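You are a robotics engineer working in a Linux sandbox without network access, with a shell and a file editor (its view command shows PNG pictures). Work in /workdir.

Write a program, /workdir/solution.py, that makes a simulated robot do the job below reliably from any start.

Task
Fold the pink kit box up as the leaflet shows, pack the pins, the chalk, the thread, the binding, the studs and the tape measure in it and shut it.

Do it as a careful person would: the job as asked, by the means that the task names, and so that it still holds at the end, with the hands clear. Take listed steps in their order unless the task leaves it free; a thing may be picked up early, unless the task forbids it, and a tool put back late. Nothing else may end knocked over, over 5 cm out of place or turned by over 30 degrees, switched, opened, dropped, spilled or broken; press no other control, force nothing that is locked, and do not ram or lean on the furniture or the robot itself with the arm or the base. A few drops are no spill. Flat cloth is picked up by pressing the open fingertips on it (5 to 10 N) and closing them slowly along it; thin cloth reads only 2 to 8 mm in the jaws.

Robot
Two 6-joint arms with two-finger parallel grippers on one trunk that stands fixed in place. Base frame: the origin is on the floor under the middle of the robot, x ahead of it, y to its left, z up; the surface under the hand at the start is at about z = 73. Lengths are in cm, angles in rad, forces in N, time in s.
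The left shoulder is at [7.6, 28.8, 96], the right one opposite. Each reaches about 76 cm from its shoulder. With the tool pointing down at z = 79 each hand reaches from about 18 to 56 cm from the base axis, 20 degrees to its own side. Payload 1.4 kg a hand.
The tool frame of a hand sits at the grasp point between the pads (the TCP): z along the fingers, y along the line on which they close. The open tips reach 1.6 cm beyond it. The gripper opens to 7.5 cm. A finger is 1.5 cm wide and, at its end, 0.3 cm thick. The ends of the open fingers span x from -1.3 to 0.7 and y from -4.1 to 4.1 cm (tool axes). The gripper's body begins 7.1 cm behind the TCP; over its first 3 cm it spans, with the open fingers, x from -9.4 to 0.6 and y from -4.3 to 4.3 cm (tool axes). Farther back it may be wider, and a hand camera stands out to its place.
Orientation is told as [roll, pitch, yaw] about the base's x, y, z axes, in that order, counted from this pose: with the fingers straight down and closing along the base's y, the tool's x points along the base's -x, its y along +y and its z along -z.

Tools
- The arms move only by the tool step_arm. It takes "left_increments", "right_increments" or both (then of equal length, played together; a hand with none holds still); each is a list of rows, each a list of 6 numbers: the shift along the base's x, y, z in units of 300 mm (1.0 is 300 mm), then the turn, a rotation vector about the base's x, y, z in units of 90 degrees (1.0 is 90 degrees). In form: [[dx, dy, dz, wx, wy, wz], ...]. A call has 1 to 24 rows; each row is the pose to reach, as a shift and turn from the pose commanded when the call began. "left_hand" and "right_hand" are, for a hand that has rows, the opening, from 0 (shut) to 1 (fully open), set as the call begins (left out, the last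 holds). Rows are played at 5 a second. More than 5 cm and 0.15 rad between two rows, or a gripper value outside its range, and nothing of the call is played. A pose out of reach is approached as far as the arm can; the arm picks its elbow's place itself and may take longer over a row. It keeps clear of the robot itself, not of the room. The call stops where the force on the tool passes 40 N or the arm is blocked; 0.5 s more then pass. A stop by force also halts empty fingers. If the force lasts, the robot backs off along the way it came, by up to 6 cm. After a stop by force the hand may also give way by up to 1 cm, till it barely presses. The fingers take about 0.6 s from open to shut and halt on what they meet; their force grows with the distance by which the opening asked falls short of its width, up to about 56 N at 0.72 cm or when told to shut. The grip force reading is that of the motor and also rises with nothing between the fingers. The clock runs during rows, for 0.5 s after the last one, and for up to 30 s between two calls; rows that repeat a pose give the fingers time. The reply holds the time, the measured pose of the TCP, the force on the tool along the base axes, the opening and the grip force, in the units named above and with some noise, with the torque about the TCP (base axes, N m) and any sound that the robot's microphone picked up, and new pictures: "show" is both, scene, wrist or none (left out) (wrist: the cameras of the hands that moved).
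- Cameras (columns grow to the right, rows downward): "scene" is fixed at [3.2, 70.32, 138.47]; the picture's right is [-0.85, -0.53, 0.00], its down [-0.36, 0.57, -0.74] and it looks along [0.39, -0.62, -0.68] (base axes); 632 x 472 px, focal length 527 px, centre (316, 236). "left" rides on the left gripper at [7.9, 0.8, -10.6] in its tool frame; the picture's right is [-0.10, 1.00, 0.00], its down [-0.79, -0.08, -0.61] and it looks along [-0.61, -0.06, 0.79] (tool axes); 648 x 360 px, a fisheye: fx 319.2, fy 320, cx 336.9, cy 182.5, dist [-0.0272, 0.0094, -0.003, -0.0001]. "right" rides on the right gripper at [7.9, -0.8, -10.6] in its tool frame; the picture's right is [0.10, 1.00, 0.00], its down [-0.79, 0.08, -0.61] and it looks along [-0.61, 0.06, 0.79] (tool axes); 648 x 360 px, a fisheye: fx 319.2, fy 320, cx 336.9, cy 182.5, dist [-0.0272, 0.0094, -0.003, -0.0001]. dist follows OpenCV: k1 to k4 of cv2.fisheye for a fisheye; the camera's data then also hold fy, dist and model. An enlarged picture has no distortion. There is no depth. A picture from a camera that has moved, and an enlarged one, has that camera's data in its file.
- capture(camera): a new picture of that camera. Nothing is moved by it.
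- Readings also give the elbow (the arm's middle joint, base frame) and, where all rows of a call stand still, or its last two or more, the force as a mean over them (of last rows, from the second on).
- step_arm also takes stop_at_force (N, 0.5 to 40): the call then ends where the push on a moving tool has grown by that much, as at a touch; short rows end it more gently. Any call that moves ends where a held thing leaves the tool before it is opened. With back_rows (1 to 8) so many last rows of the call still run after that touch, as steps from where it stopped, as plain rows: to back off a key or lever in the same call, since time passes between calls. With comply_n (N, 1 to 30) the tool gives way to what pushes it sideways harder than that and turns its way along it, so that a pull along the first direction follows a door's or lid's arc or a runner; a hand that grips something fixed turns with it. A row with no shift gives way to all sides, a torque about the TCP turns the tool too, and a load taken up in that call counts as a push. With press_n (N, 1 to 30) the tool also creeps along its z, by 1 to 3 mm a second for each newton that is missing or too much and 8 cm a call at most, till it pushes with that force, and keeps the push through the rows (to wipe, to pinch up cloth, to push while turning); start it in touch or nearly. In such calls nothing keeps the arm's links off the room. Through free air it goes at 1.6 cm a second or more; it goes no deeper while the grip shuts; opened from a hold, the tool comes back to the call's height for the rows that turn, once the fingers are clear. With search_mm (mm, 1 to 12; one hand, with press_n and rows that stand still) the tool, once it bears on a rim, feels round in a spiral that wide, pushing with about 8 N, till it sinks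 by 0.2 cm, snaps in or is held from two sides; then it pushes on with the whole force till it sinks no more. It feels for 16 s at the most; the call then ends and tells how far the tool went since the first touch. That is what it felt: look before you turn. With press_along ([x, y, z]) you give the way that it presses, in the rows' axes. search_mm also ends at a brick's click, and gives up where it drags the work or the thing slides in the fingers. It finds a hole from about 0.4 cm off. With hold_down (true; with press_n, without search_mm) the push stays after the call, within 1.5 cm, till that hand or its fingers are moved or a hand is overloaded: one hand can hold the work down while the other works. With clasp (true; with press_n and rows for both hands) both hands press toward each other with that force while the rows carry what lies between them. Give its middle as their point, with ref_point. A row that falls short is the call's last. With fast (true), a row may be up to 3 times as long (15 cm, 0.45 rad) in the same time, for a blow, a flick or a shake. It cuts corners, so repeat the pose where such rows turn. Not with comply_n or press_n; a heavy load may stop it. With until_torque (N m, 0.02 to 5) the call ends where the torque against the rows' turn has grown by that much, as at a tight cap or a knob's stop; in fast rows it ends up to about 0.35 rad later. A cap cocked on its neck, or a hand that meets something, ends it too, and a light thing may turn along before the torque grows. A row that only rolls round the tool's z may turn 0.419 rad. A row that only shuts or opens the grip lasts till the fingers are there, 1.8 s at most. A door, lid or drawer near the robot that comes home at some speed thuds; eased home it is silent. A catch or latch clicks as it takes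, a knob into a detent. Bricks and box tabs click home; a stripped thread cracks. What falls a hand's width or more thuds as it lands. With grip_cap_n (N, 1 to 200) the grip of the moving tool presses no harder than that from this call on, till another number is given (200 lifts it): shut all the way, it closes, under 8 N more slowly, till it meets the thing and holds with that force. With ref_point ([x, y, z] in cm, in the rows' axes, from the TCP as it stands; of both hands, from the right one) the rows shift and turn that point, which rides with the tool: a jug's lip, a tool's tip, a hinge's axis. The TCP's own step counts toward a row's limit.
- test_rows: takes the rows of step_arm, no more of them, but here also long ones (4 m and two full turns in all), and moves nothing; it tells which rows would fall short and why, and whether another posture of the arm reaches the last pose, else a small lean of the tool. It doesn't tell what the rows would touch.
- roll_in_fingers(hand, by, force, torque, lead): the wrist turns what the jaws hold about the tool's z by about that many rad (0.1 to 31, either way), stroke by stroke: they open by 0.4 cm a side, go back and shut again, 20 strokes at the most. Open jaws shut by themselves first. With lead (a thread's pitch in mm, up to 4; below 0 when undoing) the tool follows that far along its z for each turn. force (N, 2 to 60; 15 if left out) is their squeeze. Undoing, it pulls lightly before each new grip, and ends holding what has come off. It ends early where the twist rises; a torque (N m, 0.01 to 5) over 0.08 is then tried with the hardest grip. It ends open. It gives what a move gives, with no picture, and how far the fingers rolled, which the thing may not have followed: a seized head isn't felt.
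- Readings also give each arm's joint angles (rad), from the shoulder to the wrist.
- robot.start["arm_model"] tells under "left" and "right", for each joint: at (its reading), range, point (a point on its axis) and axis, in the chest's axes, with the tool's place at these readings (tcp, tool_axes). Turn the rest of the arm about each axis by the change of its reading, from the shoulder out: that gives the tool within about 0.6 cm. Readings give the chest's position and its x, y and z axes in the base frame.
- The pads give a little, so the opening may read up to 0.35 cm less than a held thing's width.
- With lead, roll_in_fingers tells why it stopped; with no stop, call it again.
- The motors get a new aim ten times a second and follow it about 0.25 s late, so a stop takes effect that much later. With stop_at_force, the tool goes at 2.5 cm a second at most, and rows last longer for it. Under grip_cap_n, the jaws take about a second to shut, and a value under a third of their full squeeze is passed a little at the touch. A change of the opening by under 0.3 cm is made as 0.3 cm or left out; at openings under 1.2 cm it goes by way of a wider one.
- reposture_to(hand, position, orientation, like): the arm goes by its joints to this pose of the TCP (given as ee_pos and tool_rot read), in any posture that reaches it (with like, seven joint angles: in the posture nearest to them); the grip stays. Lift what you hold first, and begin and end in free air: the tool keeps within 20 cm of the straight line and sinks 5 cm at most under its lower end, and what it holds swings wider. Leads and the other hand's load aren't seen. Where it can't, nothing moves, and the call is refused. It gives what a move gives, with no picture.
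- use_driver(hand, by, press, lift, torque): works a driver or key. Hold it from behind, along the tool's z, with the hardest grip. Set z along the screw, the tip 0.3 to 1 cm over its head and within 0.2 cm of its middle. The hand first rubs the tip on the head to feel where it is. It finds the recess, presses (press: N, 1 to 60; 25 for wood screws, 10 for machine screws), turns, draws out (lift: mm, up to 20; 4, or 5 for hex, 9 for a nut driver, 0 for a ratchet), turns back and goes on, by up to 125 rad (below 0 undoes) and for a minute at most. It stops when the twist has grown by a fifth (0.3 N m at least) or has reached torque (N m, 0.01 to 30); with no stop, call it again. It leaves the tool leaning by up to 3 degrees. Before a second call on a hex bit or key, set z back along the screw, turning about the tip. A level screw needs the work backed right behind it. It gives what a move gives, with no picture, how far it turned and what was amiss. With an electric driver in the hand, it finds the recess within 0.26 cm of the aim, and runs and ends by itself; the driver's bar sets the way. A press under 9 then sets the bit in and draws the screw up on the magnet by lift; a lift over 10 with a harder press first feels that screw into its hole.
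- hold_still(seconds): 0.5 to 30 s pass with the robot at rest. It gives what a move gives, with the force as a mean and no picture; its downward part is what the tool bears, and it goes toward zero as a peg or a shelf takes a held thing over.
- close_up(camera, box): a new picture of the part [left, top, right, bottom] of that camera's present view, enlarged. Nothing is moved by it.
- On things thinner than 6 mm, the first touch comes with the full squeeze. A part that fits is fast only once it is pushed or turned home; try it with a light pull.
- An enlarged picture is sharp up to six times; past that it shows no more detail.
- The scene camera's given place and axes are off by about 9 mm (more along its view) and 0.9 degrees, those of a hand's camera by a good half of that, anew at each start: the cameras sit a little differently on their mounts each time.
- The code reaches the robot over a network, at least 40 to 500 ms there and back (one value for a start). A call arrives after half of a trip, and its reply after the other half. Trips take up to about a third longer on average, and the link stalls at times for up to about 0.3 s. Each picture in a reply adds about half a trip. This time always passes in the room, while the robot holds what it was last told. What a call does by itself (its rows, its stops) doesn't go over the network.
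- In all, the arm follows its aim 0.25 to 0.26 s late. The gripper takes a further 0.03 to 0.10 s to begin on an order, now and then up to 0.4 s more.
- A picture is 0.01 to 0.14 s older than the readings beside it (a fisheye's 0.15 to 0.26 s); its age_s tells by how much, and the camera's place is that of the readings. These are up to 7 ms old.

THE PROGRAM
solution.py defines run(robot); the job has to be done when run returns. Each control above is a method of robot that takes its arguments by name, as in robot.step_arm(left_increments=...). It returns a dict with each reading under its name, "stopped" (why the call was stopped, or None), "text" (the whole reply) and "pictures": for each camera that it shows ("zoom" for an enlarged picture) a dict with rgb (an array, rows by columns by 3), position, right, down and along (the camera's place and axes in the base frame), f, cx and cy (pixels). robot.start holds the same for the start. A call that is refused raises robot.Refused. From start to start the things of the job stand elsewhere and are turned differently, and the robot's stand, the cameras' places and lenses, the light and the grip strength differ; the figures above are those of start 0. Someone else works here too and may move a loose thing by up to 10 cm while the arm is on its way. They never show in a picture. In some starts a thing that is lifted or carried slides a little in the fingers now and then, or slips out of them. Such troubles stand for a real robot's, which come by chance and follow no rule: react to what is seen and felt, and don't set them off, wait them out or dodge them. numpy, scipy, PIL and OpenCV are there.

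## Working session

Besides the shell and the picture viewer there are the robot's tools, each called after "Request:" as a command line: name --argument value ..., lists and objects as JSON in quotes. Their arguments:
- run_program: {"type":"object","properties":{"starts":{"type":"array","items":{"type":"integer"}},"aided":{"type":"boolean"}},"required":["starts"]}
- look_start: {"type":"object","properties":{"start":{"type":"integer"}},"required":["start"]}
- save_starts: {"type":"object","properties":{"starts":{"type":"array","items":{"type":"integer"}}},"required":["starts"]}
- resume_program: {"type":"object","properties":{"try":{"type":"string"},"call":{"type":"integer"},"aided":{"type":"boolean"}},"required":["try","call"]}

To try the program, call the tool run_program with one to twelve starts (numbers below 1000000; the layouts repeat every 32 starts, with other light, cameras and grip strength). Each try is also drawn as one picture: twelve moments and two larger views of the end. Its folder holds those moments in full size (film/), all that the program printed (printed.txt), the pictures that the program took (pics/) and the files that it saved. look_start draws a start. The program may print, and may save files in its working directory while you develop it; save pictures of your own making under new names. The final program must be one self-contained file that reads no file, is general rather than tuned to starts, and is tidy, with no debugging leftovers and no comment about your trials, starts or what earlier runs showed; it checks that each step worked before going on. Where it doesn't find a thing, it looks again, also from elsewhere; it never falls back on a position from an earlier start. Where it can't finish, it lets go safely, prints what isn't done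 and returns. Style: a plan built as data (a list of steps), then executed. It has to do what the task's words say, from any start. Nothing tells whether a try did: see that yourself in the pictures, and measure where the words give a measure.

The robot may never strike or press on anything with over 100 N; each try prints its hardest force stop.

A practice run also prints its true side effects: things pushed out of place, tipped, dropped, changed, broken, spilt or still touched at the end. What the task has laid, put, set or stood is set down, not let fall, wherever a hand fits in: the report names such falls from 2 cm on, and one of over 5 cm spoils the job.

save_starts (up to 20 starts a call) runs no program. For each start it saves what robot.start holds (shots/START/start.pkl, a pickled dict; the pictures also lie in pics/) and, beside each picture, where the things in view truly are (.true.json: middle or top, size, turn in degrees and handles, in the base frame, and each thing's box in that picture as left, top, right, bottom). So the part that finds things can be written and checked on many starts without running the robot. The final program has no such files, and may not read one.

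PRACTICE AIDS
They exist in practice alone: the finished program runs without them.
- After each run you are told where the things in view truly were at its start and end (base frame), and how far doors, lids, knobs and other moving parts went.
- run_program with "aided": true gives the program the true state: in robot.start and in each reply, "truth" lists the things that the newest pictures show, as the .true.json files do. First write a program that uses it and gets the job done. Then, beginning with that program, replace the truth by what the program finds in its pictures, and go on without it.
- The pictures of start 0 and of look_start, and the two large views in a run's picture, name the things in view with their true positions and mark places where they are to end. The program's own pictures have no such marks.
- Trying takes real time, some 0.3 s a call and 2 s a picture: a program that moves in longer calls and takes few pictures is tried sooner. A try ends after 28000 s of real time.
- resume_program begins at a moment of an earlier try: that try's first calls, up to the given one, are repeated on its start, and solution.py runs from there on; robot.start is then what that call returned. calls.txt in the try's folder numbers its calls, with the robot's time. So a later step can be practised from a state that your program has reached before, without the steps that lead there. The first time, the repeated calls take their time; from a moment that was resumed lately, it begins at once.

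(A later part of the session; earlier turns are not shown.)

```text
truly, at the start (base frame, cm): pink kit box middle [41.1, 19.3, 73.1], turned -90.0 degrees; pins middle [37.9, -5.5, 74.8], turned -9.0 degrees; pink kit box inside top [41.2, 19.3, 73.3], turned -90.0 degrees; chalk middle [45.2, -16.4, 74.7], turned -19.0 degrees; thread middle [33.8, -23.0, 74.8], turned -5.0 degrees; binding middle [43.1, -25.2, 74.8], turned -16.0 degrees; studs middle [47.2, -7.7, 74.8], turned -13.0 degrees; tape measure middle [36.0, -14.3, 74.8], turned -13.0 degrees; pink kit box right front ear middle [30.4, 6.2, 73.1], turned to -0.0 degrees (shut 90.0, open 0.0); small work board middle [40.5, -15.3, 73.4], turned -13.0 degrees; pink kit box right side middle [41.1, 6.2, 73.1], turned to 0.0 degrees (shut 90.0, open 0.0); pink kit box wall top middle [27.8, 19.2, 73.1], turned to -0.0 degrees (shut 90.0, open 0.0); pink kit box inner wall middle [25.1, 19.2, 73.1], turned to -0.0 degrees (shut 90.0, open 0.0); pink kit box front wall middle [30.5, 19.2, 73.1], turned to -0.0 degrees (shut 90.0, open 0.0); pink kit box right back ear middle [51.6, 6.2, 73.1], turned to 0.0 degrees (shut 90.0, open 0.0); pink kit box left front ear middle [30.3, 32.3, 73.1], turned to -0.0 degrees (shut 90.0, open 0.0)
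truly, at the end (base frame, cm): pink kit box middle [34.3, 14.2, 73.1], turned -2.0 degrees; pink kit box back wall middle [34.7, 22.4, 75.6], turned to 87.5 degrees (shut 90.0, open 0.0); pink kit box lid middle [34.4, 14.9, 77.7], turned to 94.4 degrees (shut 90.0, open 0.0); pink kit box left back ear middle [26.7, 22.4, 75.6], turned to 89.4 degrees (shut 90.0, open 0.0); pink kit box right lid wing middle [44.4, 14.2, 75.8], turned to 92.7 degrees (shut 90.0, open 0.0); pink kit box right side middle [45.0, 13.7, 75.6], turned to 89.9 degrees (shut 90.0, open 0.0); small work board middle [40.5, -15.3, 73.4], turned -13.0 degrees; pink kit box wall top middle [34.0, 6.3, 78.0], turned to 82.0 degrees (shut 90.0, open 0.0); pink kit box left lid wing middle [24.2, 15.1, 75.8], turned to 92.0 degrees (shut 90.0, open 0.0); pink kit box left side middle [23.7, 14.6, 75.6], turned to 89.6 degrees (shut 90.0, open 0.0); pink kit box inner wall middle [34.0, 6.7, 75.7], turned to 97.0 degrees (shut 90.0, open 0.0); pink kit box front wall middle [34.0, 6.0, 75.6], turned to 89.5 degrees (shut 90.0, open 0.0)
truly, parts that move: pink kit box right front ear turns from 90 (shut) to 0 (open) degrees: -0 at the start, -19 to 154.5 on the way, 89.6 at the end; pink kit box right side turns from 90 (shut) to 0 (open) degrees: 0 at the start, 0 to 144.4 on the way, 89.9 at the end; pink kit box wall top turns from 90 (shut) to 0 (open) degrees: -0 at the start, -0.4 to 83.6 on the way, 82 at the end; pink kit box inner wall turns from 90 (shut) to 0 (open) degrees: -0 at the start, -0 to 126.9 on the way, 97 at the end; pink kit box front wall turns from 90 (shut) to 0 (open) degrees: -0 at the start, -0.2 to 90.6 on the way, 89.5 at the end; pink kit box right back ear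 turns from 90 (shut) to 0 (open) degrees: 0 at the start, -19.4 to 154.4 on the way, 89.4 at the end; pink kit box left front ear turns from 90 (shut) to 0 (open) degrees: -0 at the start, -14.9 to 147.6 on the way, 89.6 at the end; pink kit box left side turns from 90 (shut) to 0 (open) degrees: 0 at the start, 0 to 143.1 on the way, 89.6 at the end
While folding the right wing: the flap has slipped out
While packing the tape measure: the tape measure lay elsewhere
The box is folded, packed and shut.

start 226: the program ran to its end; ended at 2374 s after 843 calls; force stops 1, the hardest at 40 N; side effects: none; picture: runs/124_start226/film.png
truly, at the start (base frame, cm): pink kit box middle [33.4, 25.7, 73.1], turned 11.0 degrees; pins middle [65.4, 2.1, 74.8], turned -80.0 degrees; pink kit box inside top [33.4, 25.9, 73.3], turned 11.0 degrees; chalk middle [57.4, -8.3, 74.7], turned -90.0 degrees; thread middle [47.5, 0.4, 74.8], turned -76.0 degrees; binding middle [48.4, -9.2, 74.8], turned -87.0 degrees; studs middle [66.3, -7.4, 74.8], turned -84.0 degrees; tape measure middle [56.4, 1.0, 74.8], turned -84.0 degrees; pink kit box front wall middle [35.5, 15.3, 73.1], turned to -0.0 degrees (shut 90.0, open 0.0); pink kit box left front ear middle [22.8, 12.6, 73.1], turned to -0.0 degrees (shut 90.0, open 0.0); pink kit box wall top middle [36.1, 12.7, 73.1], turned to -0.0 degrees (shut 90.0, open 0.0); pink kit box inner wall middle [36.6, 10.0, 73.1], turned to -0.0 degrees (shut 90.0, open 0.0); pink kit box left side middle [20.6, 23.1, 73.1], turned to 0.0 degrees (shut 90.0, open 0.0); pink kit box right front ear middle [48.4, 17.8, 73.1], turned to -0.0 degrees (shut 90.0, open 0.0); pink kit box back wall middle [31.4, 36.1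, 73.1], turned to -0.0 degrees (shut 90.0, open 0.0); pink kit box left back ear middle [18.6, 33.5, 73.1], turned to 0.0 degrees (shut 90.0, open 0.0)
truly, at the end (base frame, cm): pink kit box middle [34.5, 16.4, 73.1], turned 8.0 degrees; pink kit box inside top [34.5, 16.6, 73.3], turned 8.0 degrees; pink kit box lid middle [34.4, 17.1, 77.7], turned to 94.1 degrees (shut 90.0, open 0.0); pink kit box back wall middle [33.4, 24.6, 75.6], turned to 87.5 degrees (shut 90.0, open 0.0); pink kit box right lid wing middle [44.4, 18.2, 75.9], turned to 92.9 degrees (shut 90.0, open 0.0); pink kit box right side middle [45.0, 17.9, 75.6], turned to 89.8 degrees (shut 90.0, open 0.0); pink kit box left back ear middle [25.5, 23.2, 75.6], turned to 89.4 degrees (shut 90.0, open 0.0); pink kit box wall top middle [35.5, 8.7, 78.0], turned to 80.9 degrees (shut 90.0, open 0.0); kit box leaflet middle [55.7, 53.7, 86.3], turned -59.0 degrees; pink kit box left lid wing middle [24.4, 15.5, 75.9], turned to 91.9 degrees (shut 90.0, open 0.0); pink kit box lid flap middle [35.4, 9.5, 75.6], turned to 85.6 degrees (shut 90.0, open 0.0); pink kit box inner wall middle [35.5, 9.0, 75.7], turned to 98.1 degrees (shut 90.0, open 0.0); pink kit box left side middle [23.9, 15.0, 75.6], turned to 89.5 degrees (shut 90.0, open 0.0); pink kit box front wall middle [35.6, 8.3, 75.6], turned to 89.5 degrees (shut 90.0, open 0.0)
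truly, parts that move: pink kit box front wall turns from 90 (shut) to 0 (open) degrees: -0 at the start, -0.5 to 90.6 on the way, 89.5 at the end; pink kit box left front ear turns from 90 (shut) to 0 (open) degrees: -0 at the start, -16.1 to 146.9 on the way, 89.6 at the end; pink kit box wall top turns from 90 (shut) to 0 (open) degrees: -0 at the start, -0.6 to 82.3 on the way, 80.9 at the end; pink kit box inner wall turns from 90 (shut) to 0 (open) degrees: -0 at the start, -0.1 to 127 on the way, 98.1 at the end; pink kit box left side turns from 90 (shut) to 0 (open) degrees: 0 at the start, 0 to 143.3 on the way, 89.5 at the end; pink kit box right front ear turns from 90 (shut) to 0 (open) degrees: -0 at the start, -23.3 to 154.7 on the way, 89.6 at the end; pink kit box back wall turns from 90 (shut) to 0 (open) degrees: -0 at the start, -2.6 to 90.5 on the way, 87.5 at the end; pink kit box left back ear turns from 90 (shut) to 0 (open) degrees: 0 at the start, -16.5 to 147.9 on the way, 89.4 at the end
While lifting the left side: stopped in row 8 (left hand): the force on the tool passed its limit at 40 N (the readings are from after the stop); the commanded pose is now the measured one
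The box is folded, packed and shut.

start 260: the program ran to its end; ended at 2496 s after 949 calls; force stops 1, the hardest at 40 N; side effects: none; picture: runs/124_start260/film.png
truly, at the start (base frame, cm): pink kit box middle [30.0, 17.3, 73.1], turned -55.0 degrees; pins middle [43.3, -11.4, 74.8], turned 114.0 degrees; pink kit box inside top [30.1, 17.4, 73.3], turned -55.0 degrees; chalk middle [48.6, 0.7, 74.7], turned 104.0 degrees; thread middle [60.3, -5.3, 74.8], turned 118.0 degrees; binding middle [57.0, 3.8, 74.8], turned 107.0 degrees; studs middle [40.1, -2.3, 74.8], turned 110.0 degrees; tape measure middle [51.7, -8.1, 74.8], turned 110.0 degrees; pink kit box front wall middle [21.2, 11.3, 73.1], turned to -0.0 degrees (shut 90.0, open 0.0); pink kit box right side middle [37.4, 6.5, 73.1], turned to 0.0 degrees (shut 90.0, open 0.0); pink kit box wall top middle [19.0, 9.7, 73.1], turned to -0.0 degrees (shut 90.0, open 0.0); pink kit box back wall middle [38.7, 23.3, 73.1], turned to -0.0 degrees (shut 90.0, open 0.0); pink kit box right front ear middle [28.5, 0.4, 73.1], turned to -0.0 degrees (shut 90.0, open 0.0); pink kit box inner wall middle [16.8, 8.2, 73.1], turned to -0.0 degrees (shut 90.0, open 0.0); pink kit box right back ear middle [46.0, 12.5, 73.1], turned to 0.0 degrees (shut 90.0, open 0.0); pink kit box left side middle [22.6, 28.1, 73.1], turned to 0.0 degrees (shut 90.0, open 0.0)
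truly, at the end (base frame, cm): pink kit box middle [27.9, 18.6, 73.1], turned 4.0 degrees; pink kit box inside top [27.9, 18.8, 73.3], turned 4.0 degrees; pink kit box right side middle [38.5, 19.3, 75.6], turned to 90.1 degrees (shut 90.0, open 0.0); pink kit box lid middle [27.9, 19.3, 77.6], turned to 94.7 degrees (shut 90.0, open 0.0); pink kit box back wall middle [27.4, 26.8, 75.6], turned to 87.5 degrees (shut 90.0, open 0.0); pink kit box wall top middle [28.4, 10.7, 78.0], turned to 85.1 degrees (shut 90.0, open 0.0); pink kit box left back ear middle [19.5, 25.9, 75.6], turned to 89.4 degrees (shut 90.0, open 0.0); pink kit box inner wall middle [28.4, 11.1, 75.7], turned to 94.0 degrees (shut 90.0, open 0.0); pink kit box lid flap middle [28.4, 11.6, 75.4], turned to 85.0 degrees (shut 90.0, open 0.0); pink kit box front wall middle [28.4, 10.4, 75.6], turned to 89.4 degrees (shut 90.0, open 0.0); pink kit box left lid wing middle [17.8, 18.4, 75.8], turned to 92.5 degrees (shut 90.0, open 0.0); pink kit box left side middle [17.3, 17.9, 75.6], turned to 89.6 degrees (shut 90.0, open 0.0); kit box leaflet middle [57.4, 56.7, 86.3], turned -47.0 degrees; small work board middle [50.2, -3.8, 73.4], turned 110.0 degrees
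truly, parts that move: pink kit box front wall turns from 90 (shut) to 0 (open) degrees: -0 at the start, -0.3 to 90.6 on the way, 89.4 at the end; pink kit box right side turns from 90 (shut) to 0 (open) degrees: 0 at the start, 0 to 144.1 on the way, 90.1 at the end; pink kit box wall top turns from 90 (shut) to 0 (open) degrees: -0 at the start, -2.4 to 88 on the way, 85.1 at the end; pink kit box back wall turns from 90 (shut) to 0 (open) degrees: -0 at the start, -1.8 to 90.5 on the way, 87.5 at the end; pink kit box right front ear turns from 90 (shut) to 0 (open) degrees: -0 at the start, -18.2 to 154.3 on the way, 89.6 at the end; pink kit box inner wall turns from 90 (shut) to 0 (open) degrees: -0 at the start, -0 to 131.1 on the way, 94 at the end; pink kit box right back ear turns from 90 (shut) to 0 (open) degrees: 0 at the start, -18.6 to 146.3 on the way, 89.4 at the end; pink kit box left side turns from 90 (shut) to 0 (open) degrees: 0 at the start, 0 to 145.3 on the way, 89.6 at the end
While lifting the right side: stopped in row 9 (left hand): the force on the tool passed its limit at 40 N (the readings are from after the stop); the commanded pose is now the measured one
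While packing the binding: the binding lay elsewhere
While packing the tape measure: the tape measure lay elsewhere
The box is folded, packed and shut.
```

```bash
cd /workdir; ./fin 124; cat pc; grep -n -i "stop\|thud\|sound" runs/124_start197/calls.txt | head; head -3 runs/124_start197/calls.txt
```

```text
#!/usr/bin/env python3
# pc RUN from to : picture numbers with their call numbers and times (whole runs only)
import sys,glob
d=glob.glob('/workdir/runs/'+sys.argv[1].replace('_','_start'))[0]
T=[l.split()[:2] for l in open(d+'/calls.txt') if 'capture' in l or 'close_up' in l]; F=[f.split('/')[-1][:-4] for f in sorted(glob.glob(d+'/pics/*.png'),key=lambda f:int(f.split('/')[-1].split('_')[0])) if '/000_' not in f]
print(' | '.join(f'{f} c{c} {t}' for (c,t),f in zip(T[-len(F):],F) if int(sys.argv[2])<=int(f.split('_')[0])<=int(sys.argv[3])))
1 0.1 s capture
2 0.2 s capture
3 0.4 s capture
```

View /tmp/packed.png

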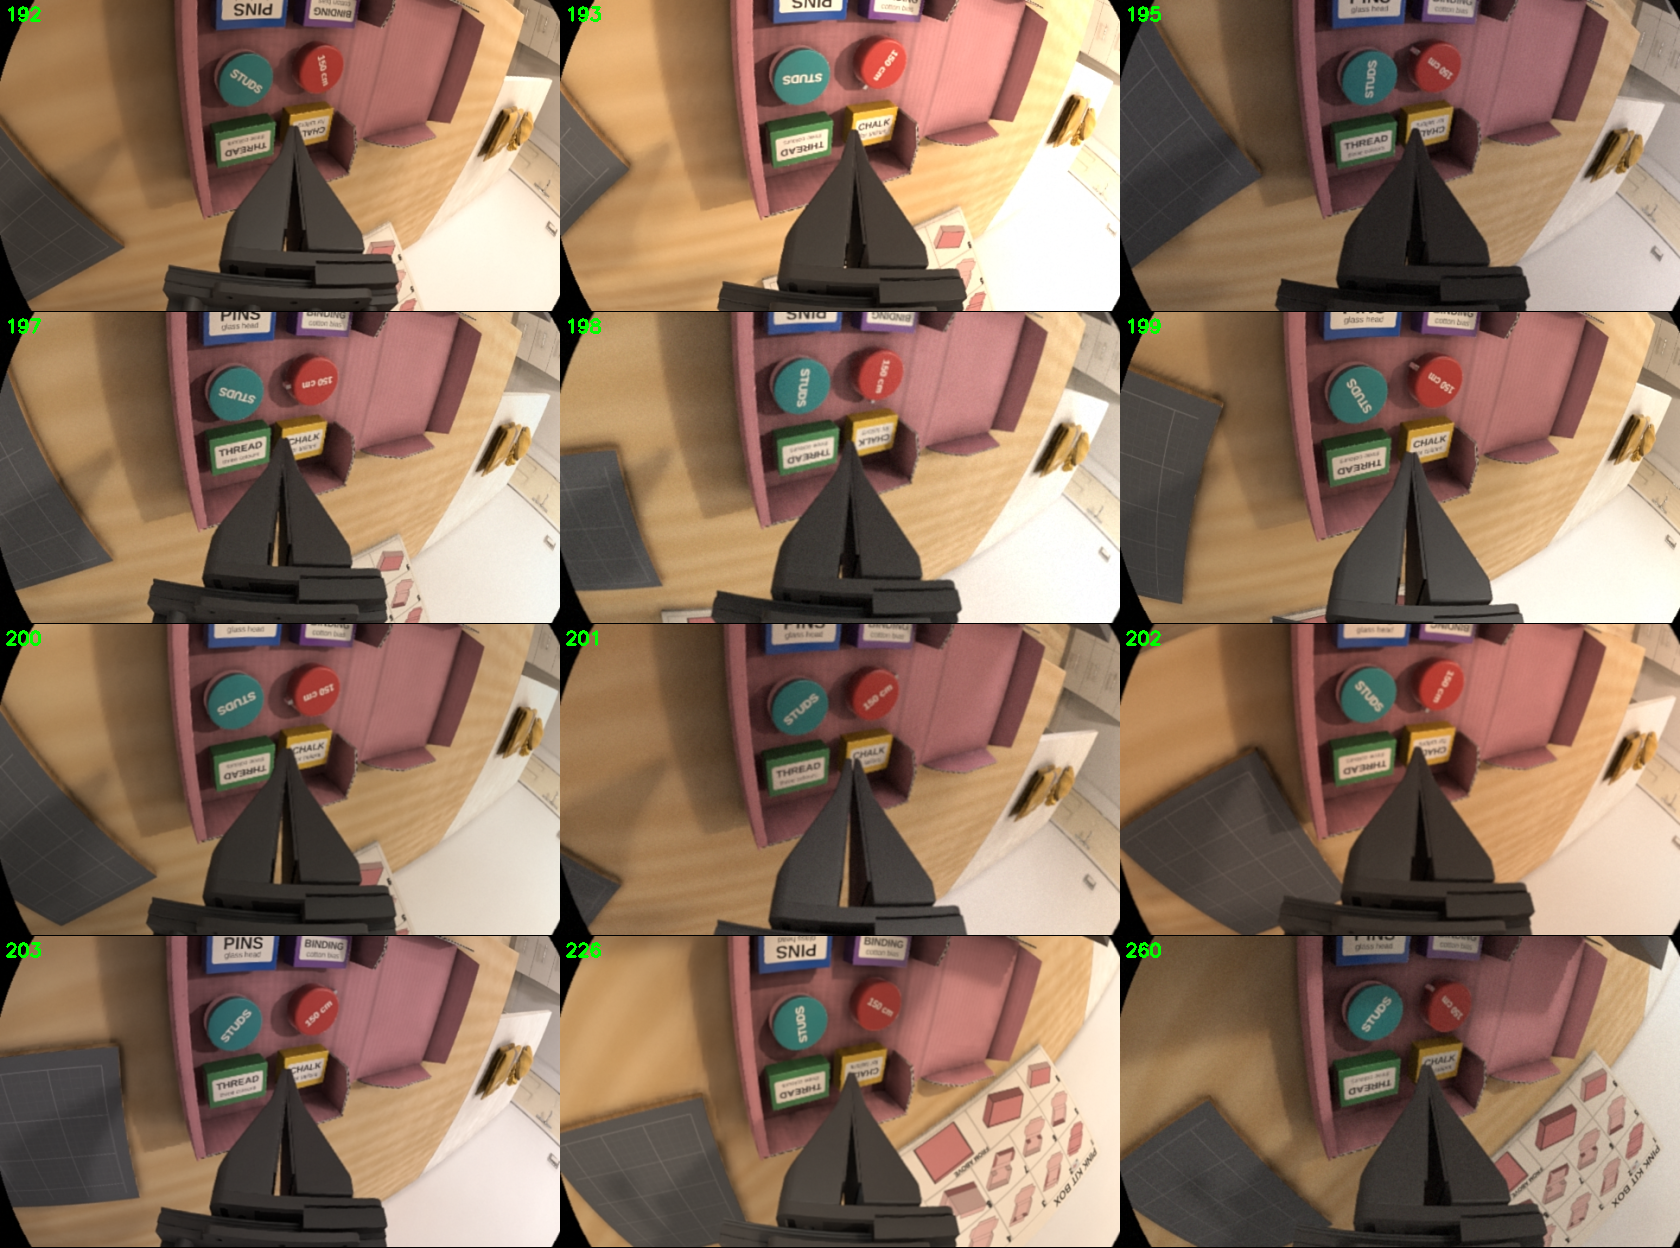

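View /tmp/shut.png

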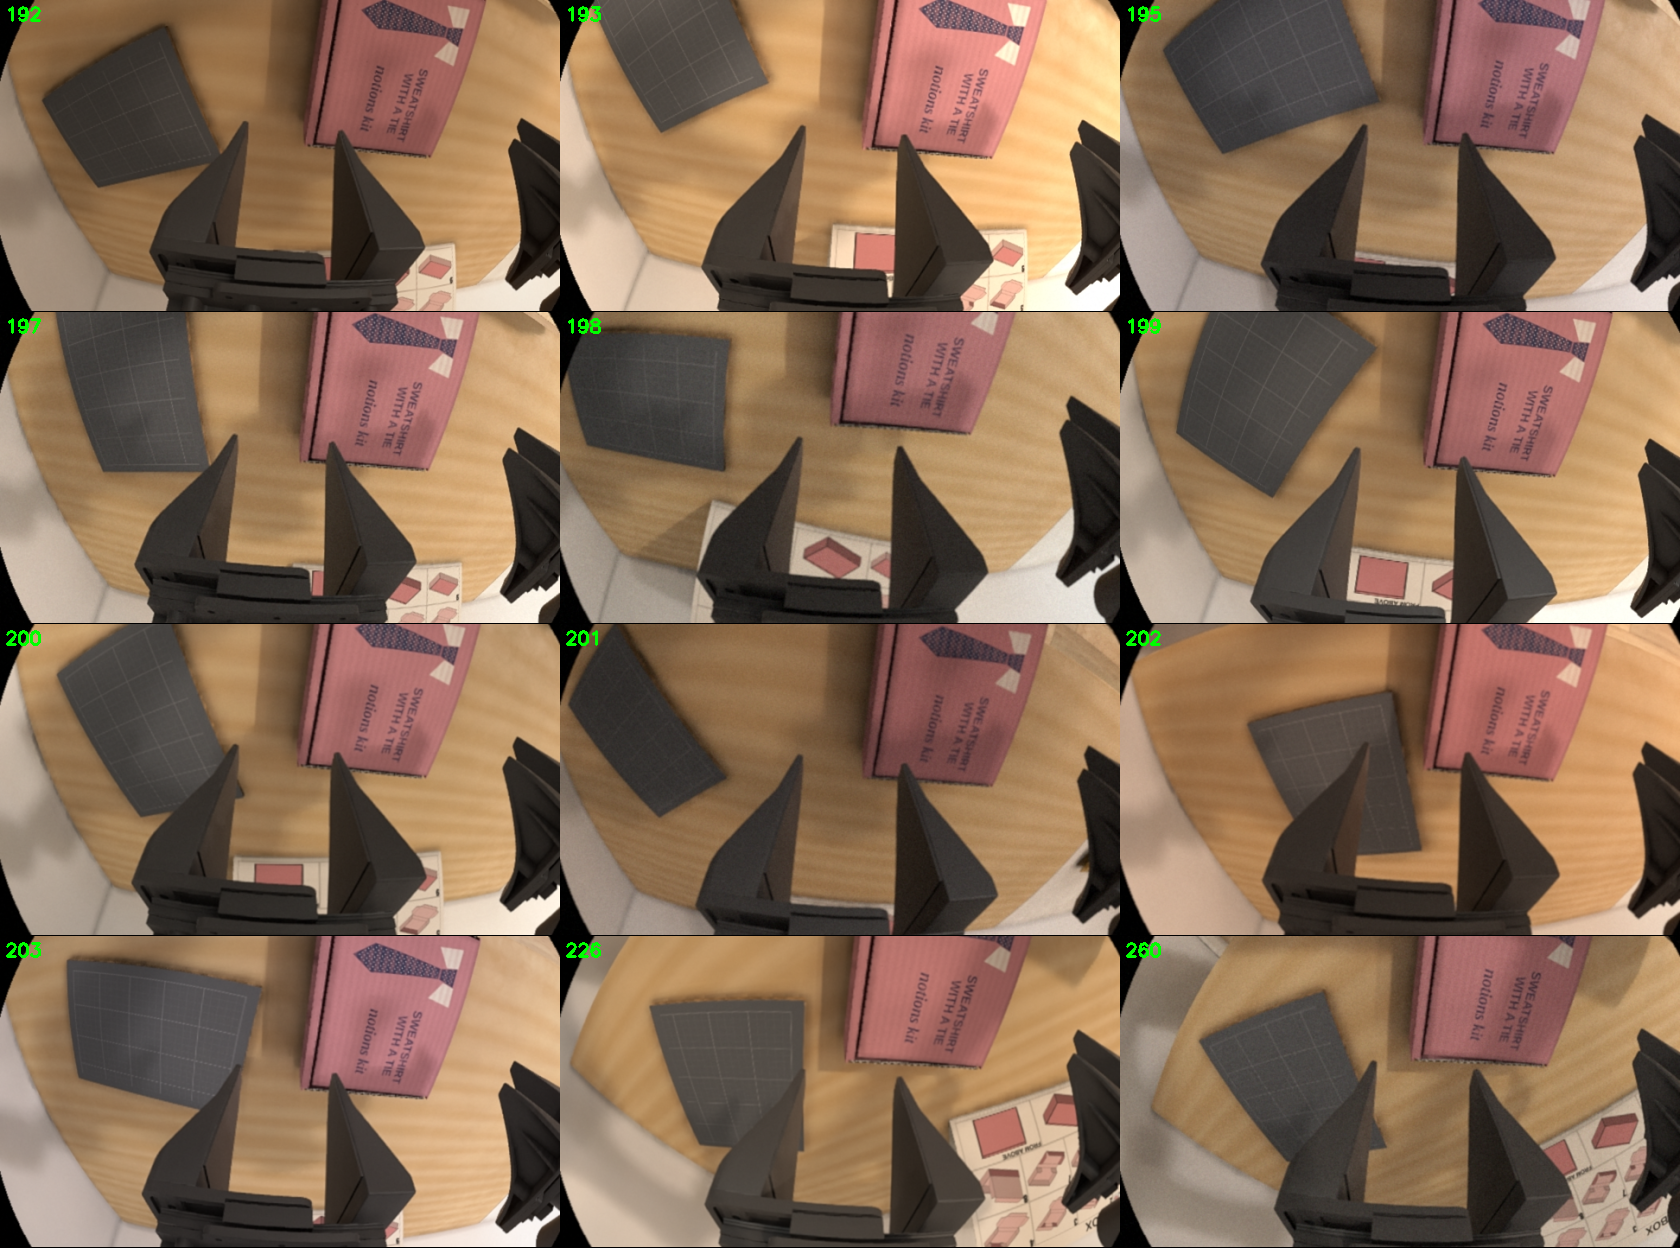

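```bash
cd /workdir && ./pc 124_197 480 640 | fold -w 200; echo; ./pc 124_202 480 680 | fold -w 200
```

```text
481_left c438 1108.9 | 490_left c447 1126.4 | 492_left c449 1133.0 | 498_left c454 1147.5 | 502_left c458 1159.6 | 507_right c463 1173.8 | 511_right c467 1185.6 | 514_scene c470 1192.1 | 516_left c472
 1197.9 | 525_left c481 1215.4 | 527_left c483 1221.8 | 539_left c494 1261.3 | 540_scene c495 1261.4 | 543_right c498 1273.4 | 545_right c500 1275.0 | 553_left c508 1295.5 | 557_left c512 1307.3 | 562
_right c517 1320.9 | 567_right c521 1334.8 | 570_scene c524 1342.1 | 572_right c526 1349.4 | 576_right c530 1353.9 | 582_right c536 1369.8 | 583_scene c537 1369.9 | 589_left c543 1387.2 | 593_left c54
7 1399.1 | 598_right c552 1412.9 | 602_right c556 1426.7 | 605_scene c559 1434.1 | 607_right c561 1441.2 | 611_right c565 1445.7 | 615_right c569 1455.0 | 620_right c574 1461.4 | 621_right c575 1461.6
 | 625_left c579 1476.0 | 629_left c583 1480.6 | 633_left c587 1489.9 | 638_left c592 1496.4 | 639_left c593 1496.7

480_scene c436 1175.4 | 482_left c438 1189.9 | 493_left c449 1210.7 | 494_scene c450 1211.0 | 497_left c453 1220.3 | 506_left c462 1239.6 | 508_left c464 1243.7 | 517_left c473 1263.5 | 519_left c475 
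1270.0 | 531_left c486 1311.1 | 532_scene c487 1311.5 | 536_right c491 1324.3 | 542_left c497 1342.9 | 546_left c501 1356.6 | 551_right c506 1374.7 | 555_right c509 1386.2 | 558_scene c512 1393.5 | 56
1_right c515 1419.3 | 565_right c519 1424.7 | 570_right c524 1440.3 | 575_right c529 1448.6 | 576_right c530 1450.1 | 581_left c534 1474.3 | 591_left c544 1490.5 | 592_scene c545 1490.9 | 596_right c5
49 1505.0 | 600_right c553 1510.6 | 606_right c559 1529.7 | 607_scene c560 1530.1 | 613_left c566 1548.1 | 616_left c569 1559.5 | 621_right c574 1574.9 | 625_right c578 1587.9 | 627_scene c580 1593.9 
| 629_right c582 1601.5 | 633_right c586 1606.9 | 637_right c590 1616.6 | 642_right c595 1624.5 | 643_right c596 1625.8 | 645_right c598 1631.8 | 649_right c602 1637.3 | 653_right c606 1646.7 | 658_ri
ght c611 1653.9 | 659_right c612 1654.5 | 661_right c614 1660.3 | 665_right c618 1665.8 | 668_right c621 1669.5 | 670_right c623 1672.2 | 674_right c627 1678.0 | 679_right c631 1687.9
```

```bash
cd /workdir && A=runs/124_start197/pics; B=runs/124_start202/pics; N=4 S=420 ./pz $A/543_right.png $A/545_right.png $A/570_scene.png $A/572_right.png $A/576_right.png $A/582_right.png $A/583_scene.png $A/607_right.png $A/611_right.png $B/596_right.png $B/600_right.png $B/606_right.png; sed -n '499,506p;528,536p' runs/124_start197/calls.txt | cut -c1-120
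```

```text
499 1274.9 s step_arm
500 1275.0 s capture
501 1276.3 s step_arm
502 1277.9 s step_arm
503 1279.1 s step_arm
504 1281.1 s step_arm
505 1286.3 s step_arm
506 1291.9 s step_arm
528 1352.7 s step_arm
529 1353.9 s step_arm
530 1353.9 s capture
531 1357.5 s step_arm
532 1359.4 s step_arm
533 1360.4 s step_arm
534 1365.9 s step_arm
535 1369.7 s step_arm
536 1369.8 s capture
```

View /tmp/a.png

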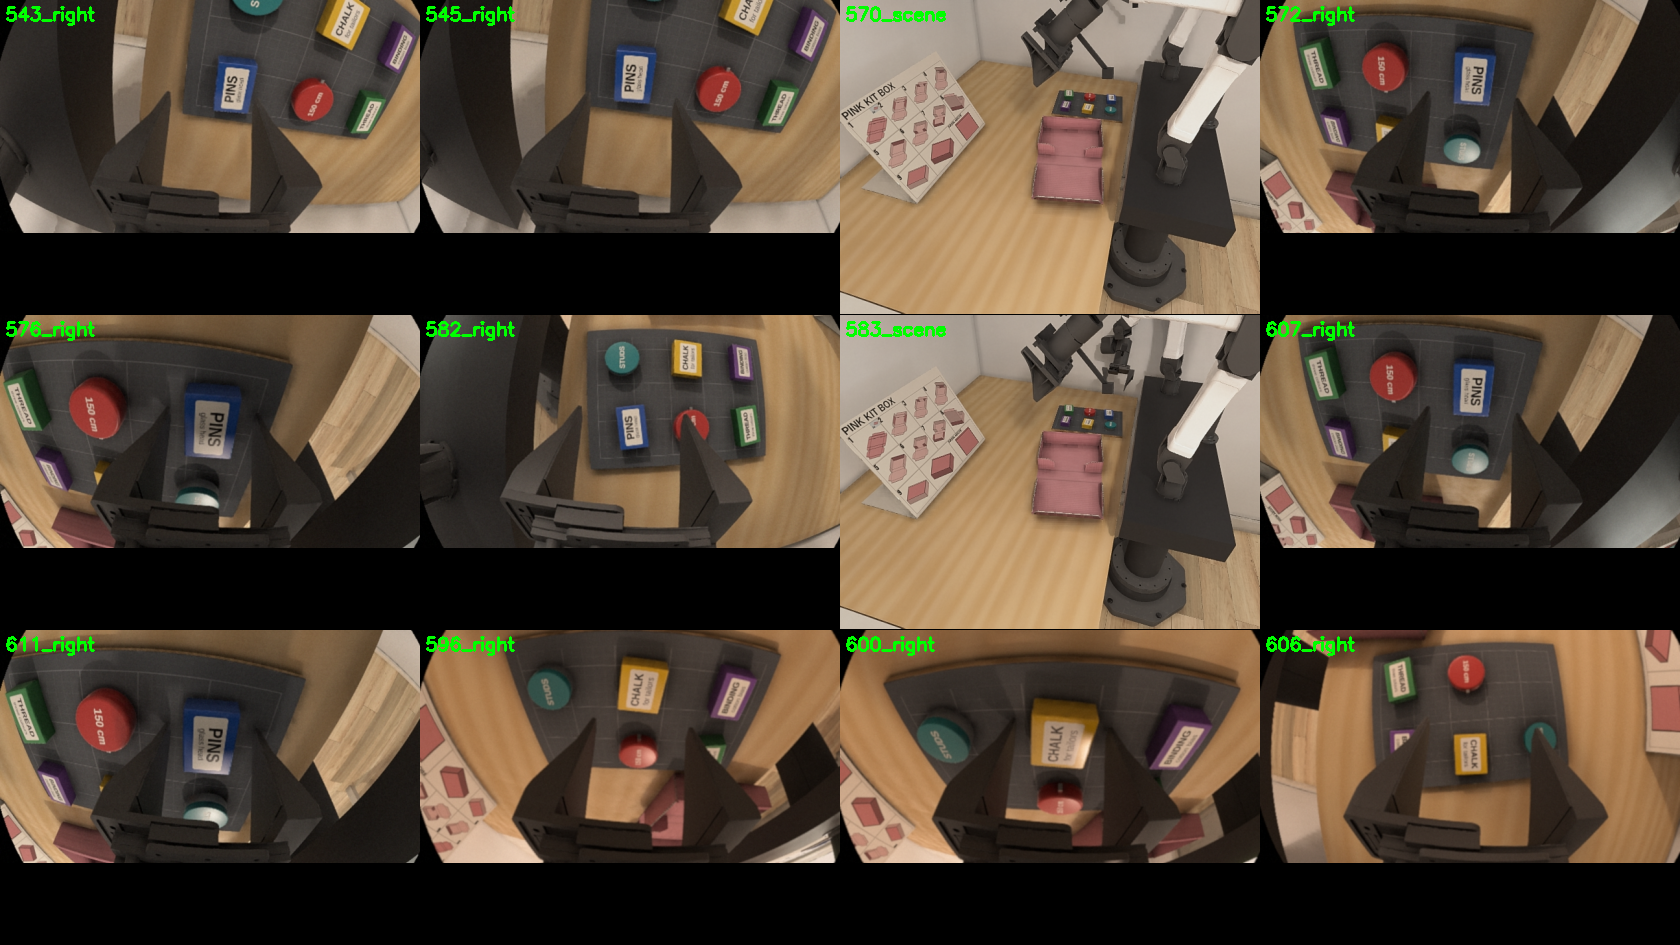

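```bash
cd /workdir; cmp solution.py bak/final_123.py && awk '{ if (length($0)>m) m=length($0) } END {print m}' solution.py; grep -n -i -E "open\(|pickle|truth|debug|todo|trial|run [0-9]|start [0-9]|layout|np\.(load|save)|imwrite|imread" solution.py; grep -n "print(" solution.py
```

```text
143
526:def state_layout():
537:SLOT, FIRST_SPREAD = state_layout()
2528:        shot, trial = self.picture(hand), self.belief.copy()
2529:        clear = trial.see_fingers(shot.view, shot.tool) > 0.68
2531:            self.belief = trial
2604:    trial, total = copy(rig), 0
2606:        spots, cost, _ = trial.routes(trial.handles())
2607:        worth, spot = trial.best_spot(spots, cost, plan[k:2])
2611:        trial.belief = trial.belief.supposing(plan[k].outcome)
2612:        trial.belief.expect_spot(spots[spot])
2644:                print(f'While {step}: {trouble}')
2659:            print(f'While drawing back: {trouble}')
2671:    print('Not done: ' + ', '.join(map(str, left)) if left else 'The box is folded, packed and shut.')
```

Request:
run_program --starts '[204,205,206,207,208,209,210,211,258,292,227,229]'

```text
start 204: the program ran to its end; ended at 1705 s after 644 calls; force stops 0; side effects: none; picture: runs/125_start204/film.png
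truly, at the start (base frame, cm): pink kit box middle [43.1, 24.2, 73.1], turned 11.0 degrees; pins middle [50.1, -30.8, 74.8], turned 154.0 degrees; pink kit box inside top [43.0, 24.4, 73.3], turned 11.0 degrees; chalk middle [46.2, -18.2, 74.7], turned 144.0 degrees; thread middle [59.1, -15.2, 74.8], turned 158.0 degrees; binding middle [50.7, -10.4, 74.8], turned 147.0 degrees; studs middle [41.8, -26.0, 74.8], turned 150.0 degrees; tape measure middle [54.4, -22.9, 74.8], turned 150.0 degrees; pink kit box left front ear middle [32.4, 11.1, 73.1], turned to -0.0 degrees (shut 90.0, open 0.0); small work board middle [50.4, -20.6, 73.4], turned 150.0 degrees; pink kit box left side middle [30.3, 21.6, 73.1], turned to 0.0 degrees (shut 90.0, open 0.0); pink kit box wall top middle [45.7, 11.2, 73.1], turned to -0.0 degrees (shut 90.0, open 0.0); pink kit box inner wall middle [46.2, 8.6, 73.1], turned to -0.0 degrees (shut 90.0, open 0.0); pink kit box front wall middle [45.2, 13.9, 73.1], turned to -0.0 degrees (shut 90.0, open 0.0); pink kit box left back ear middle [28.2, 31.9, 73.1], turned to 0.0 degrees (shut 90.0, open 0.0); pink kit box back wall middle [41.0, 34.6, 73.1], turned to -0.0 degrees (shut 90.0, open 0.0)
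truly, at the end (base frame, cm): pink kit box middle [33.1, 5.5, 73.1], turned 0.0 degrees; pink kit box back wall middle [33.1, 13.8, 75.6], turned to 87.5 degrees (shut 90.0, open 0.0); small work board middle [50.4, -20.6, 73.4], turned 150.0 degrees; pink kit box lid middle [33.1, 6.2, 77.7], turned to 94.3 degrees (shut 90.0, open 0.0); pink kit box left back ear middle [25.1, 13.3, 75.6], turned to 89.4 degrees (shut 90.0, open 0.0); pink kit box right lid wing middle [43.2, 6.0, 75.9], turned to 93.0 degrees (shut 90.0, open 0.0); pink kit box right side middle [43.8, 5.5, 75.6], turned to 89.7 degrees (shut 90.0, open 0.0); pink kit box wall top middle [33.1, -2.4, 78.0], turned to 81.1 degrees (shut 90.0, open 0.0); pink kit box front wall middle [33.1, -2.7, 75.6], turned to 89.5 degrees (shut 90.0, open 0.0); pink kit box inner wall middle [33.1, -2.0, 75.7], turned to 97.9 degrees (shut 90.0, open 0.0); pink kit box left lid wing middle [23.0, 5.9, 75.9], turned to 92.6 degrees (shut 90.0, open 0.0); pink kit box left side middle [22.4, 5.4, 75.6], turned to 89.5 degrees (shut 90.0, open 0.0)
truly, parts that move: pink kit box left front ear turns from 90 (shut) to 0 (open) degrees: -0 at the start, -17.7 to 147.5 on the way, 89.6 at the end; pink kit box left side turns from 90 (shut) to 0 (open) degrees: 0 at the start, 0 to 143.9 on the way, 89.5 at the end; pink kit box wall top turns from 90 (shut) to 0 (open) degrees: -0 at the start, -0.5 to 82.4 on the way, 81.1 at the end; pink kit box inner wall turns from 90 (shut) to 0 (open) degrees: -0 at the start, -0 to 128.5 on the way, 97.9 at the end; pink kit box front wall turns from 90 (shut) to 0 (open) degrees: -0 at the start, -0.2 to 90.7 on the way, 89.5 at the end; pink kit box left back ear turns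 from 90 (shut) to 0 (open) degrees: 0 at the start, -18.1 to 146 on the way, 89.4 at the end; pink kit box back wall turns from 90 (shut) to 0 (open) degrees: -0 at the start, -1.5 to 90.5 on the way, 87.5 at the end; pink kit box lid turns from 90 (shut) to 0 (open) degrees: 0 at the start, -0.1 to 94.3 on the way, 94.3 at the end
The box is folded, packed and shut.

start 205: the program ran to its end; ended at 2168 s after 793 calls; force stops 0; side effects: none; picture: runs/125_start205/film.png
truly, at the start (base frame, cm): pink kit box middle [52.6, 20.3, 73.1], turned 25.0 degrees; pins middle [60.5, -21.4, 74.8], turned -114.0 degrees; pink kit box inside top [52.5, 20.4, 73.3], turned 25.0 degrees; chalk middle [48.1, -25.7, 74.7], turned -124.0 degrees; thread middle [44.6, -13.0, 74.8], turned -110.0 degrees; binding middle [40.1, -21.5, 74.8], turned -121.0 degrees; studs middle [56.1, -29.9, 74.8], turned -118.0 degrees; tape measure middle [52.5, -17.4, 74.8], turned -118.0 degrees; pink kit box left side middle [40.8, 14.7, 73.1], turned to 0.0 degrees (shut 90.0, open 0.0); pink kit box left front ear middle [45.4, 5.0, 73.1], turned to -0.0 degrees (shut 90.0, open 0.0); pink kit box left back ear middle [36.3, 24.2, 73.1], turned to 0.0 degrees (shut 90.0, open 0.0); small work board middle [50.3, -21.4, 73.4], turned -118.0 degrees; pink kit box front wall middle [57.1, 10.7, 73.1], turned to -0.0 degrees (shut 90.0, open 0.0); pink kit box left lid wing middle [32.8, 34.1, 73.1], turned to 0.0 degrees (shut 90.0, open 0.0); pink kit box wall top middle [58.3, 8.2, 73.1], turned to -0.0 degrees (shut 90.0, open 0.0); pink kit box back wall middle [48.1, 29.9, 73.1], turned to -0.0 degrees (shut 90.0, open 0.0)
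truly, at the end (base frame, cm): pink kit box middle [32.5, 10.0, 73.1], turned -5.0 degrees; pink kit box back wall middle [33.2, 18.2, 75.6], turned to 87.5 degrees (shut 90.0, open 0.0); pink kit box lid middle [32.5, 10.7, 77.8], turned to 93.8 degrees (shut 90.0, open 0.0); small work board middle [50.3, -21.4, 73.4], turned -118.0 degrees; pink kit box left back ear middle [25.2, 18.5, 75.6], turned to 89.7 degrees (shut 90.0, open 0.0); pink kit box right lid wing middle [42.6, 9.5, 75.9], turned to 92.7 degrees (shut 90.0, open 0.0); pink kit box right side middle [43.1, 9.0, 75.6], turned to 89.8 degrees (shut 90.0, open 0.0); pink kit box left lid wing middle [22.4, 11.3, 75.9], turned to 92.2 degrees (shut 90.0, open 0.0); pink kit box wall top middle [31.7, 2.2, 78.0], turned to 80.8 degrees (shut 90.0, open 0.0); pink kit box left side middle [21.8, 10.9, 75.6], turned to 89.4 degrees (shut 90.0, open 0.0); pink kit box inner wall middle [31.8, 2.5, 75.7], turned to 98.3 degrees (shut 90.0, open 0.0); pink kit box front wall middle [31.7, 1.8, 75.6], turned to 89.5 degrees (shut 90.0, open 0.0)
truly, parts that move: pink kit box left side turns from 90 (shut) to 0 (open) degrees: 0 at the start, 0 to 144.4 on the way, 89.4 at the end; pink kit box left front ear turns from 90 (shut) to 0 (open) degrees: -0 at the start, -19.2 to 147.8 on the way, 89.6 at the end; pink kit box left back ear turns from 90 (shut) to 0 (open) degrees: 0 at the start, -19.6 to 147 on the way, 89.7 at the end; pink kit box front wall turns from 90 (shut) to 0 (open) degrees: -0 at the start, -0.2 to 90.6 on the way, 89.5 at the end; pink kit box left lid wing turns from 90 (shut) to 0 (open) degrees: 0 at the start, 0 to 156 on the way, 92.2 at the end; pink kit box wall top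 turns from 90 (shut) to 0 (open) degrees: -0 at the start, -2.2 to 81.9 on the way, 80.8 at the end; pink kit box back wall turns from 90 (shut) to 0 (open) degrees: -0 at the start, -0.9 to 90.5 on the way, 87.5 at the end; pink kit box lid turns from 90 (shut) to 0 (open) degrees: 0 at the start, -0.1 to 93.8 on the way, 93.8 at the end
While packing the pins: the pins lay elsewhere
While packing the pins: the jaws did not close on the pins
While packing the pins: the pins lay elsewhere
While packing the pins: the pins lay elsewhere
The box is folded, packed and shut.

start 206: the program ran to its end; ended at 1753 s after 641 calls; force stops 0; side effects: none; picture: runs/125_start206/film.png
truly, at the start (base frame, cm): pink kit box middle [37.3, 20.4, 73.1], turned -60.0 degrees; pins middle [52.3, -26.3, 74.8], turned -103.0 degrees; pink kit box inside top [37.4, 20.5, 73.3], turned -60.0 degrees; chalk middle [40.9, -32.9, 74.7], turned -113.0 degrees; thread middle [35.1, -21.1, 74.8], turned -99.0 degrees; binding middle [32.3, -30.3, 74.8], turned -110.0 degrees; studs middle [49.5, -35.5, 74.8], turned -107.0 degrees; tape measure middle [43.6, -23.9, 74.8], turned -107.0 degrees; pink kit box right front ear middle [34.4, 3.7, 73.1], turned to -0.0 degrees (shut 90.0, open 0.0); pink kit box inner wall middle [23.4, 12.4, 73.1], turned to -0.0 degrees (shut 90.0, open 0.0); pink kit box wall top middle [25.7, 13.8, 73.1], turned to -0.0 degrees (shut 90.0, open 0.0); small work board middle [42.3, -28.3, 73.4], turned -107.0 degrees; pink kit box front wall middle [28.1, 15.1, 73.1], turned to -0.0 degrees (shut 90.0, open 0.0); pink kit box right side middle [43.8, 9.0, 73.1], turned to 0.0 degrees (shut 90.0, open 0.0); pink kit box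 left front ear middle [21.5, 26.4, 73.1], turned to -0.0 degrees (shut 90.0, open 0.0); pink kit box right back ear middle [52.9, 14.3, 73.1], turned to 0.0 degrees (shut 90.0, open 0.0)
truly, at the end (base frame, cm): pink kit box middle [39.2, 2.6, 73.1], turned 5.0 degrees; pink kit box inside top [39.1, 2.8, 73.3], turned 5.0 degrees; small work board middle [42.3, -28.3, 73.4], turned -107.0 degrees; pink kit box back wall middle [38.4, 10.8, 75.6], turned to 87.5 degrees (shut 90.0, open 0.0); pink kit box wall top middle [39.8, -5.2, 78.0], turned to 81.5 degrees (shut 90.0, open 0.0); pink kit box left back ear middle [30.5, 9.7, 75.6], turned to 89.4 degrees (shut 90.0, open 0.0); pink kit box lid middle [39.1, 3.3, 77.7], turned to 94.0 degrees (shut 90.0, open 0.0); pink kit box front wall middle [39.9, -5.6, 75.6], turned to 89.5 degrees (shut 90.0, open 0.0); pink kit box inner wall middle [39.8, -4.9, 75.7], turned to 97.5 degrees (shut 90.0, open 0.0); pink kit box lid flap middle [39.8, -4.4, 75.6], turned to 85.7 degrees (shut 90.0, open 0.0); pink kit box right side middle [49.8, 3.5, 75.6], turned to 89.5 degrees (shut 90.0, open 0.0); pink kit box left lid wing middle [29.0, 2.2, 75.9], turned to 92.4 degrees (shut 90.0, open 0.0); pink kit box left side middle [28.5, 1.7, 75.6], turned to 89.5 degrees (shut 90.0, open 0.0)
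truly, parts that move: pink kit box right front ear turns from 90 (shut) to 0 (open) degrees: -0 at the start, -21.3 to 154.3 on the way, 89.6 at the end; pink kit box inner wall turns from 90 (shut) to 0 (open) degrees: -0 at the start, -0 to 126.8 on the way, 97.5 at the end; pink kit box wall top turns from 90 (shut) to 0 (open) degrees: -0 at the start, -0.4 to 82.7 on the way, 81.5 at the end; pink kit box front wall turns from 90 (shut) to 0 (open) degrees: -0 at the start, -0.3 to 90.6 on the way, 89.5 at the end; pink kit box right side turns from 90 (shut) to 0 (open) degrees: 0 at the start, 0 to 145.2 on the way, 89.5 at the end; pink kit box left front ear turns from 90 (shut) to 0 (open) degrees: -0 at the start, -16.5 to 147.3 on the way, 89.6 at the end; pink kit box right back ear turns from 90 (shut) to 0 (open) degrees: 0 at the start, -21.7 to 147.5 on the way, 89.5 at the end; pink kit box left back ear turns from 90 (shut) to 0 (open) degrees: 0 at the start, -16.9 to 147.4 on the way, 89.4 at the end
The box is folded, packed and shut.

start 207: the program ran to its end; ended at 1978 s after 761 calls; force stops 0; side effects: none; picture: runs/125_start207/film.png
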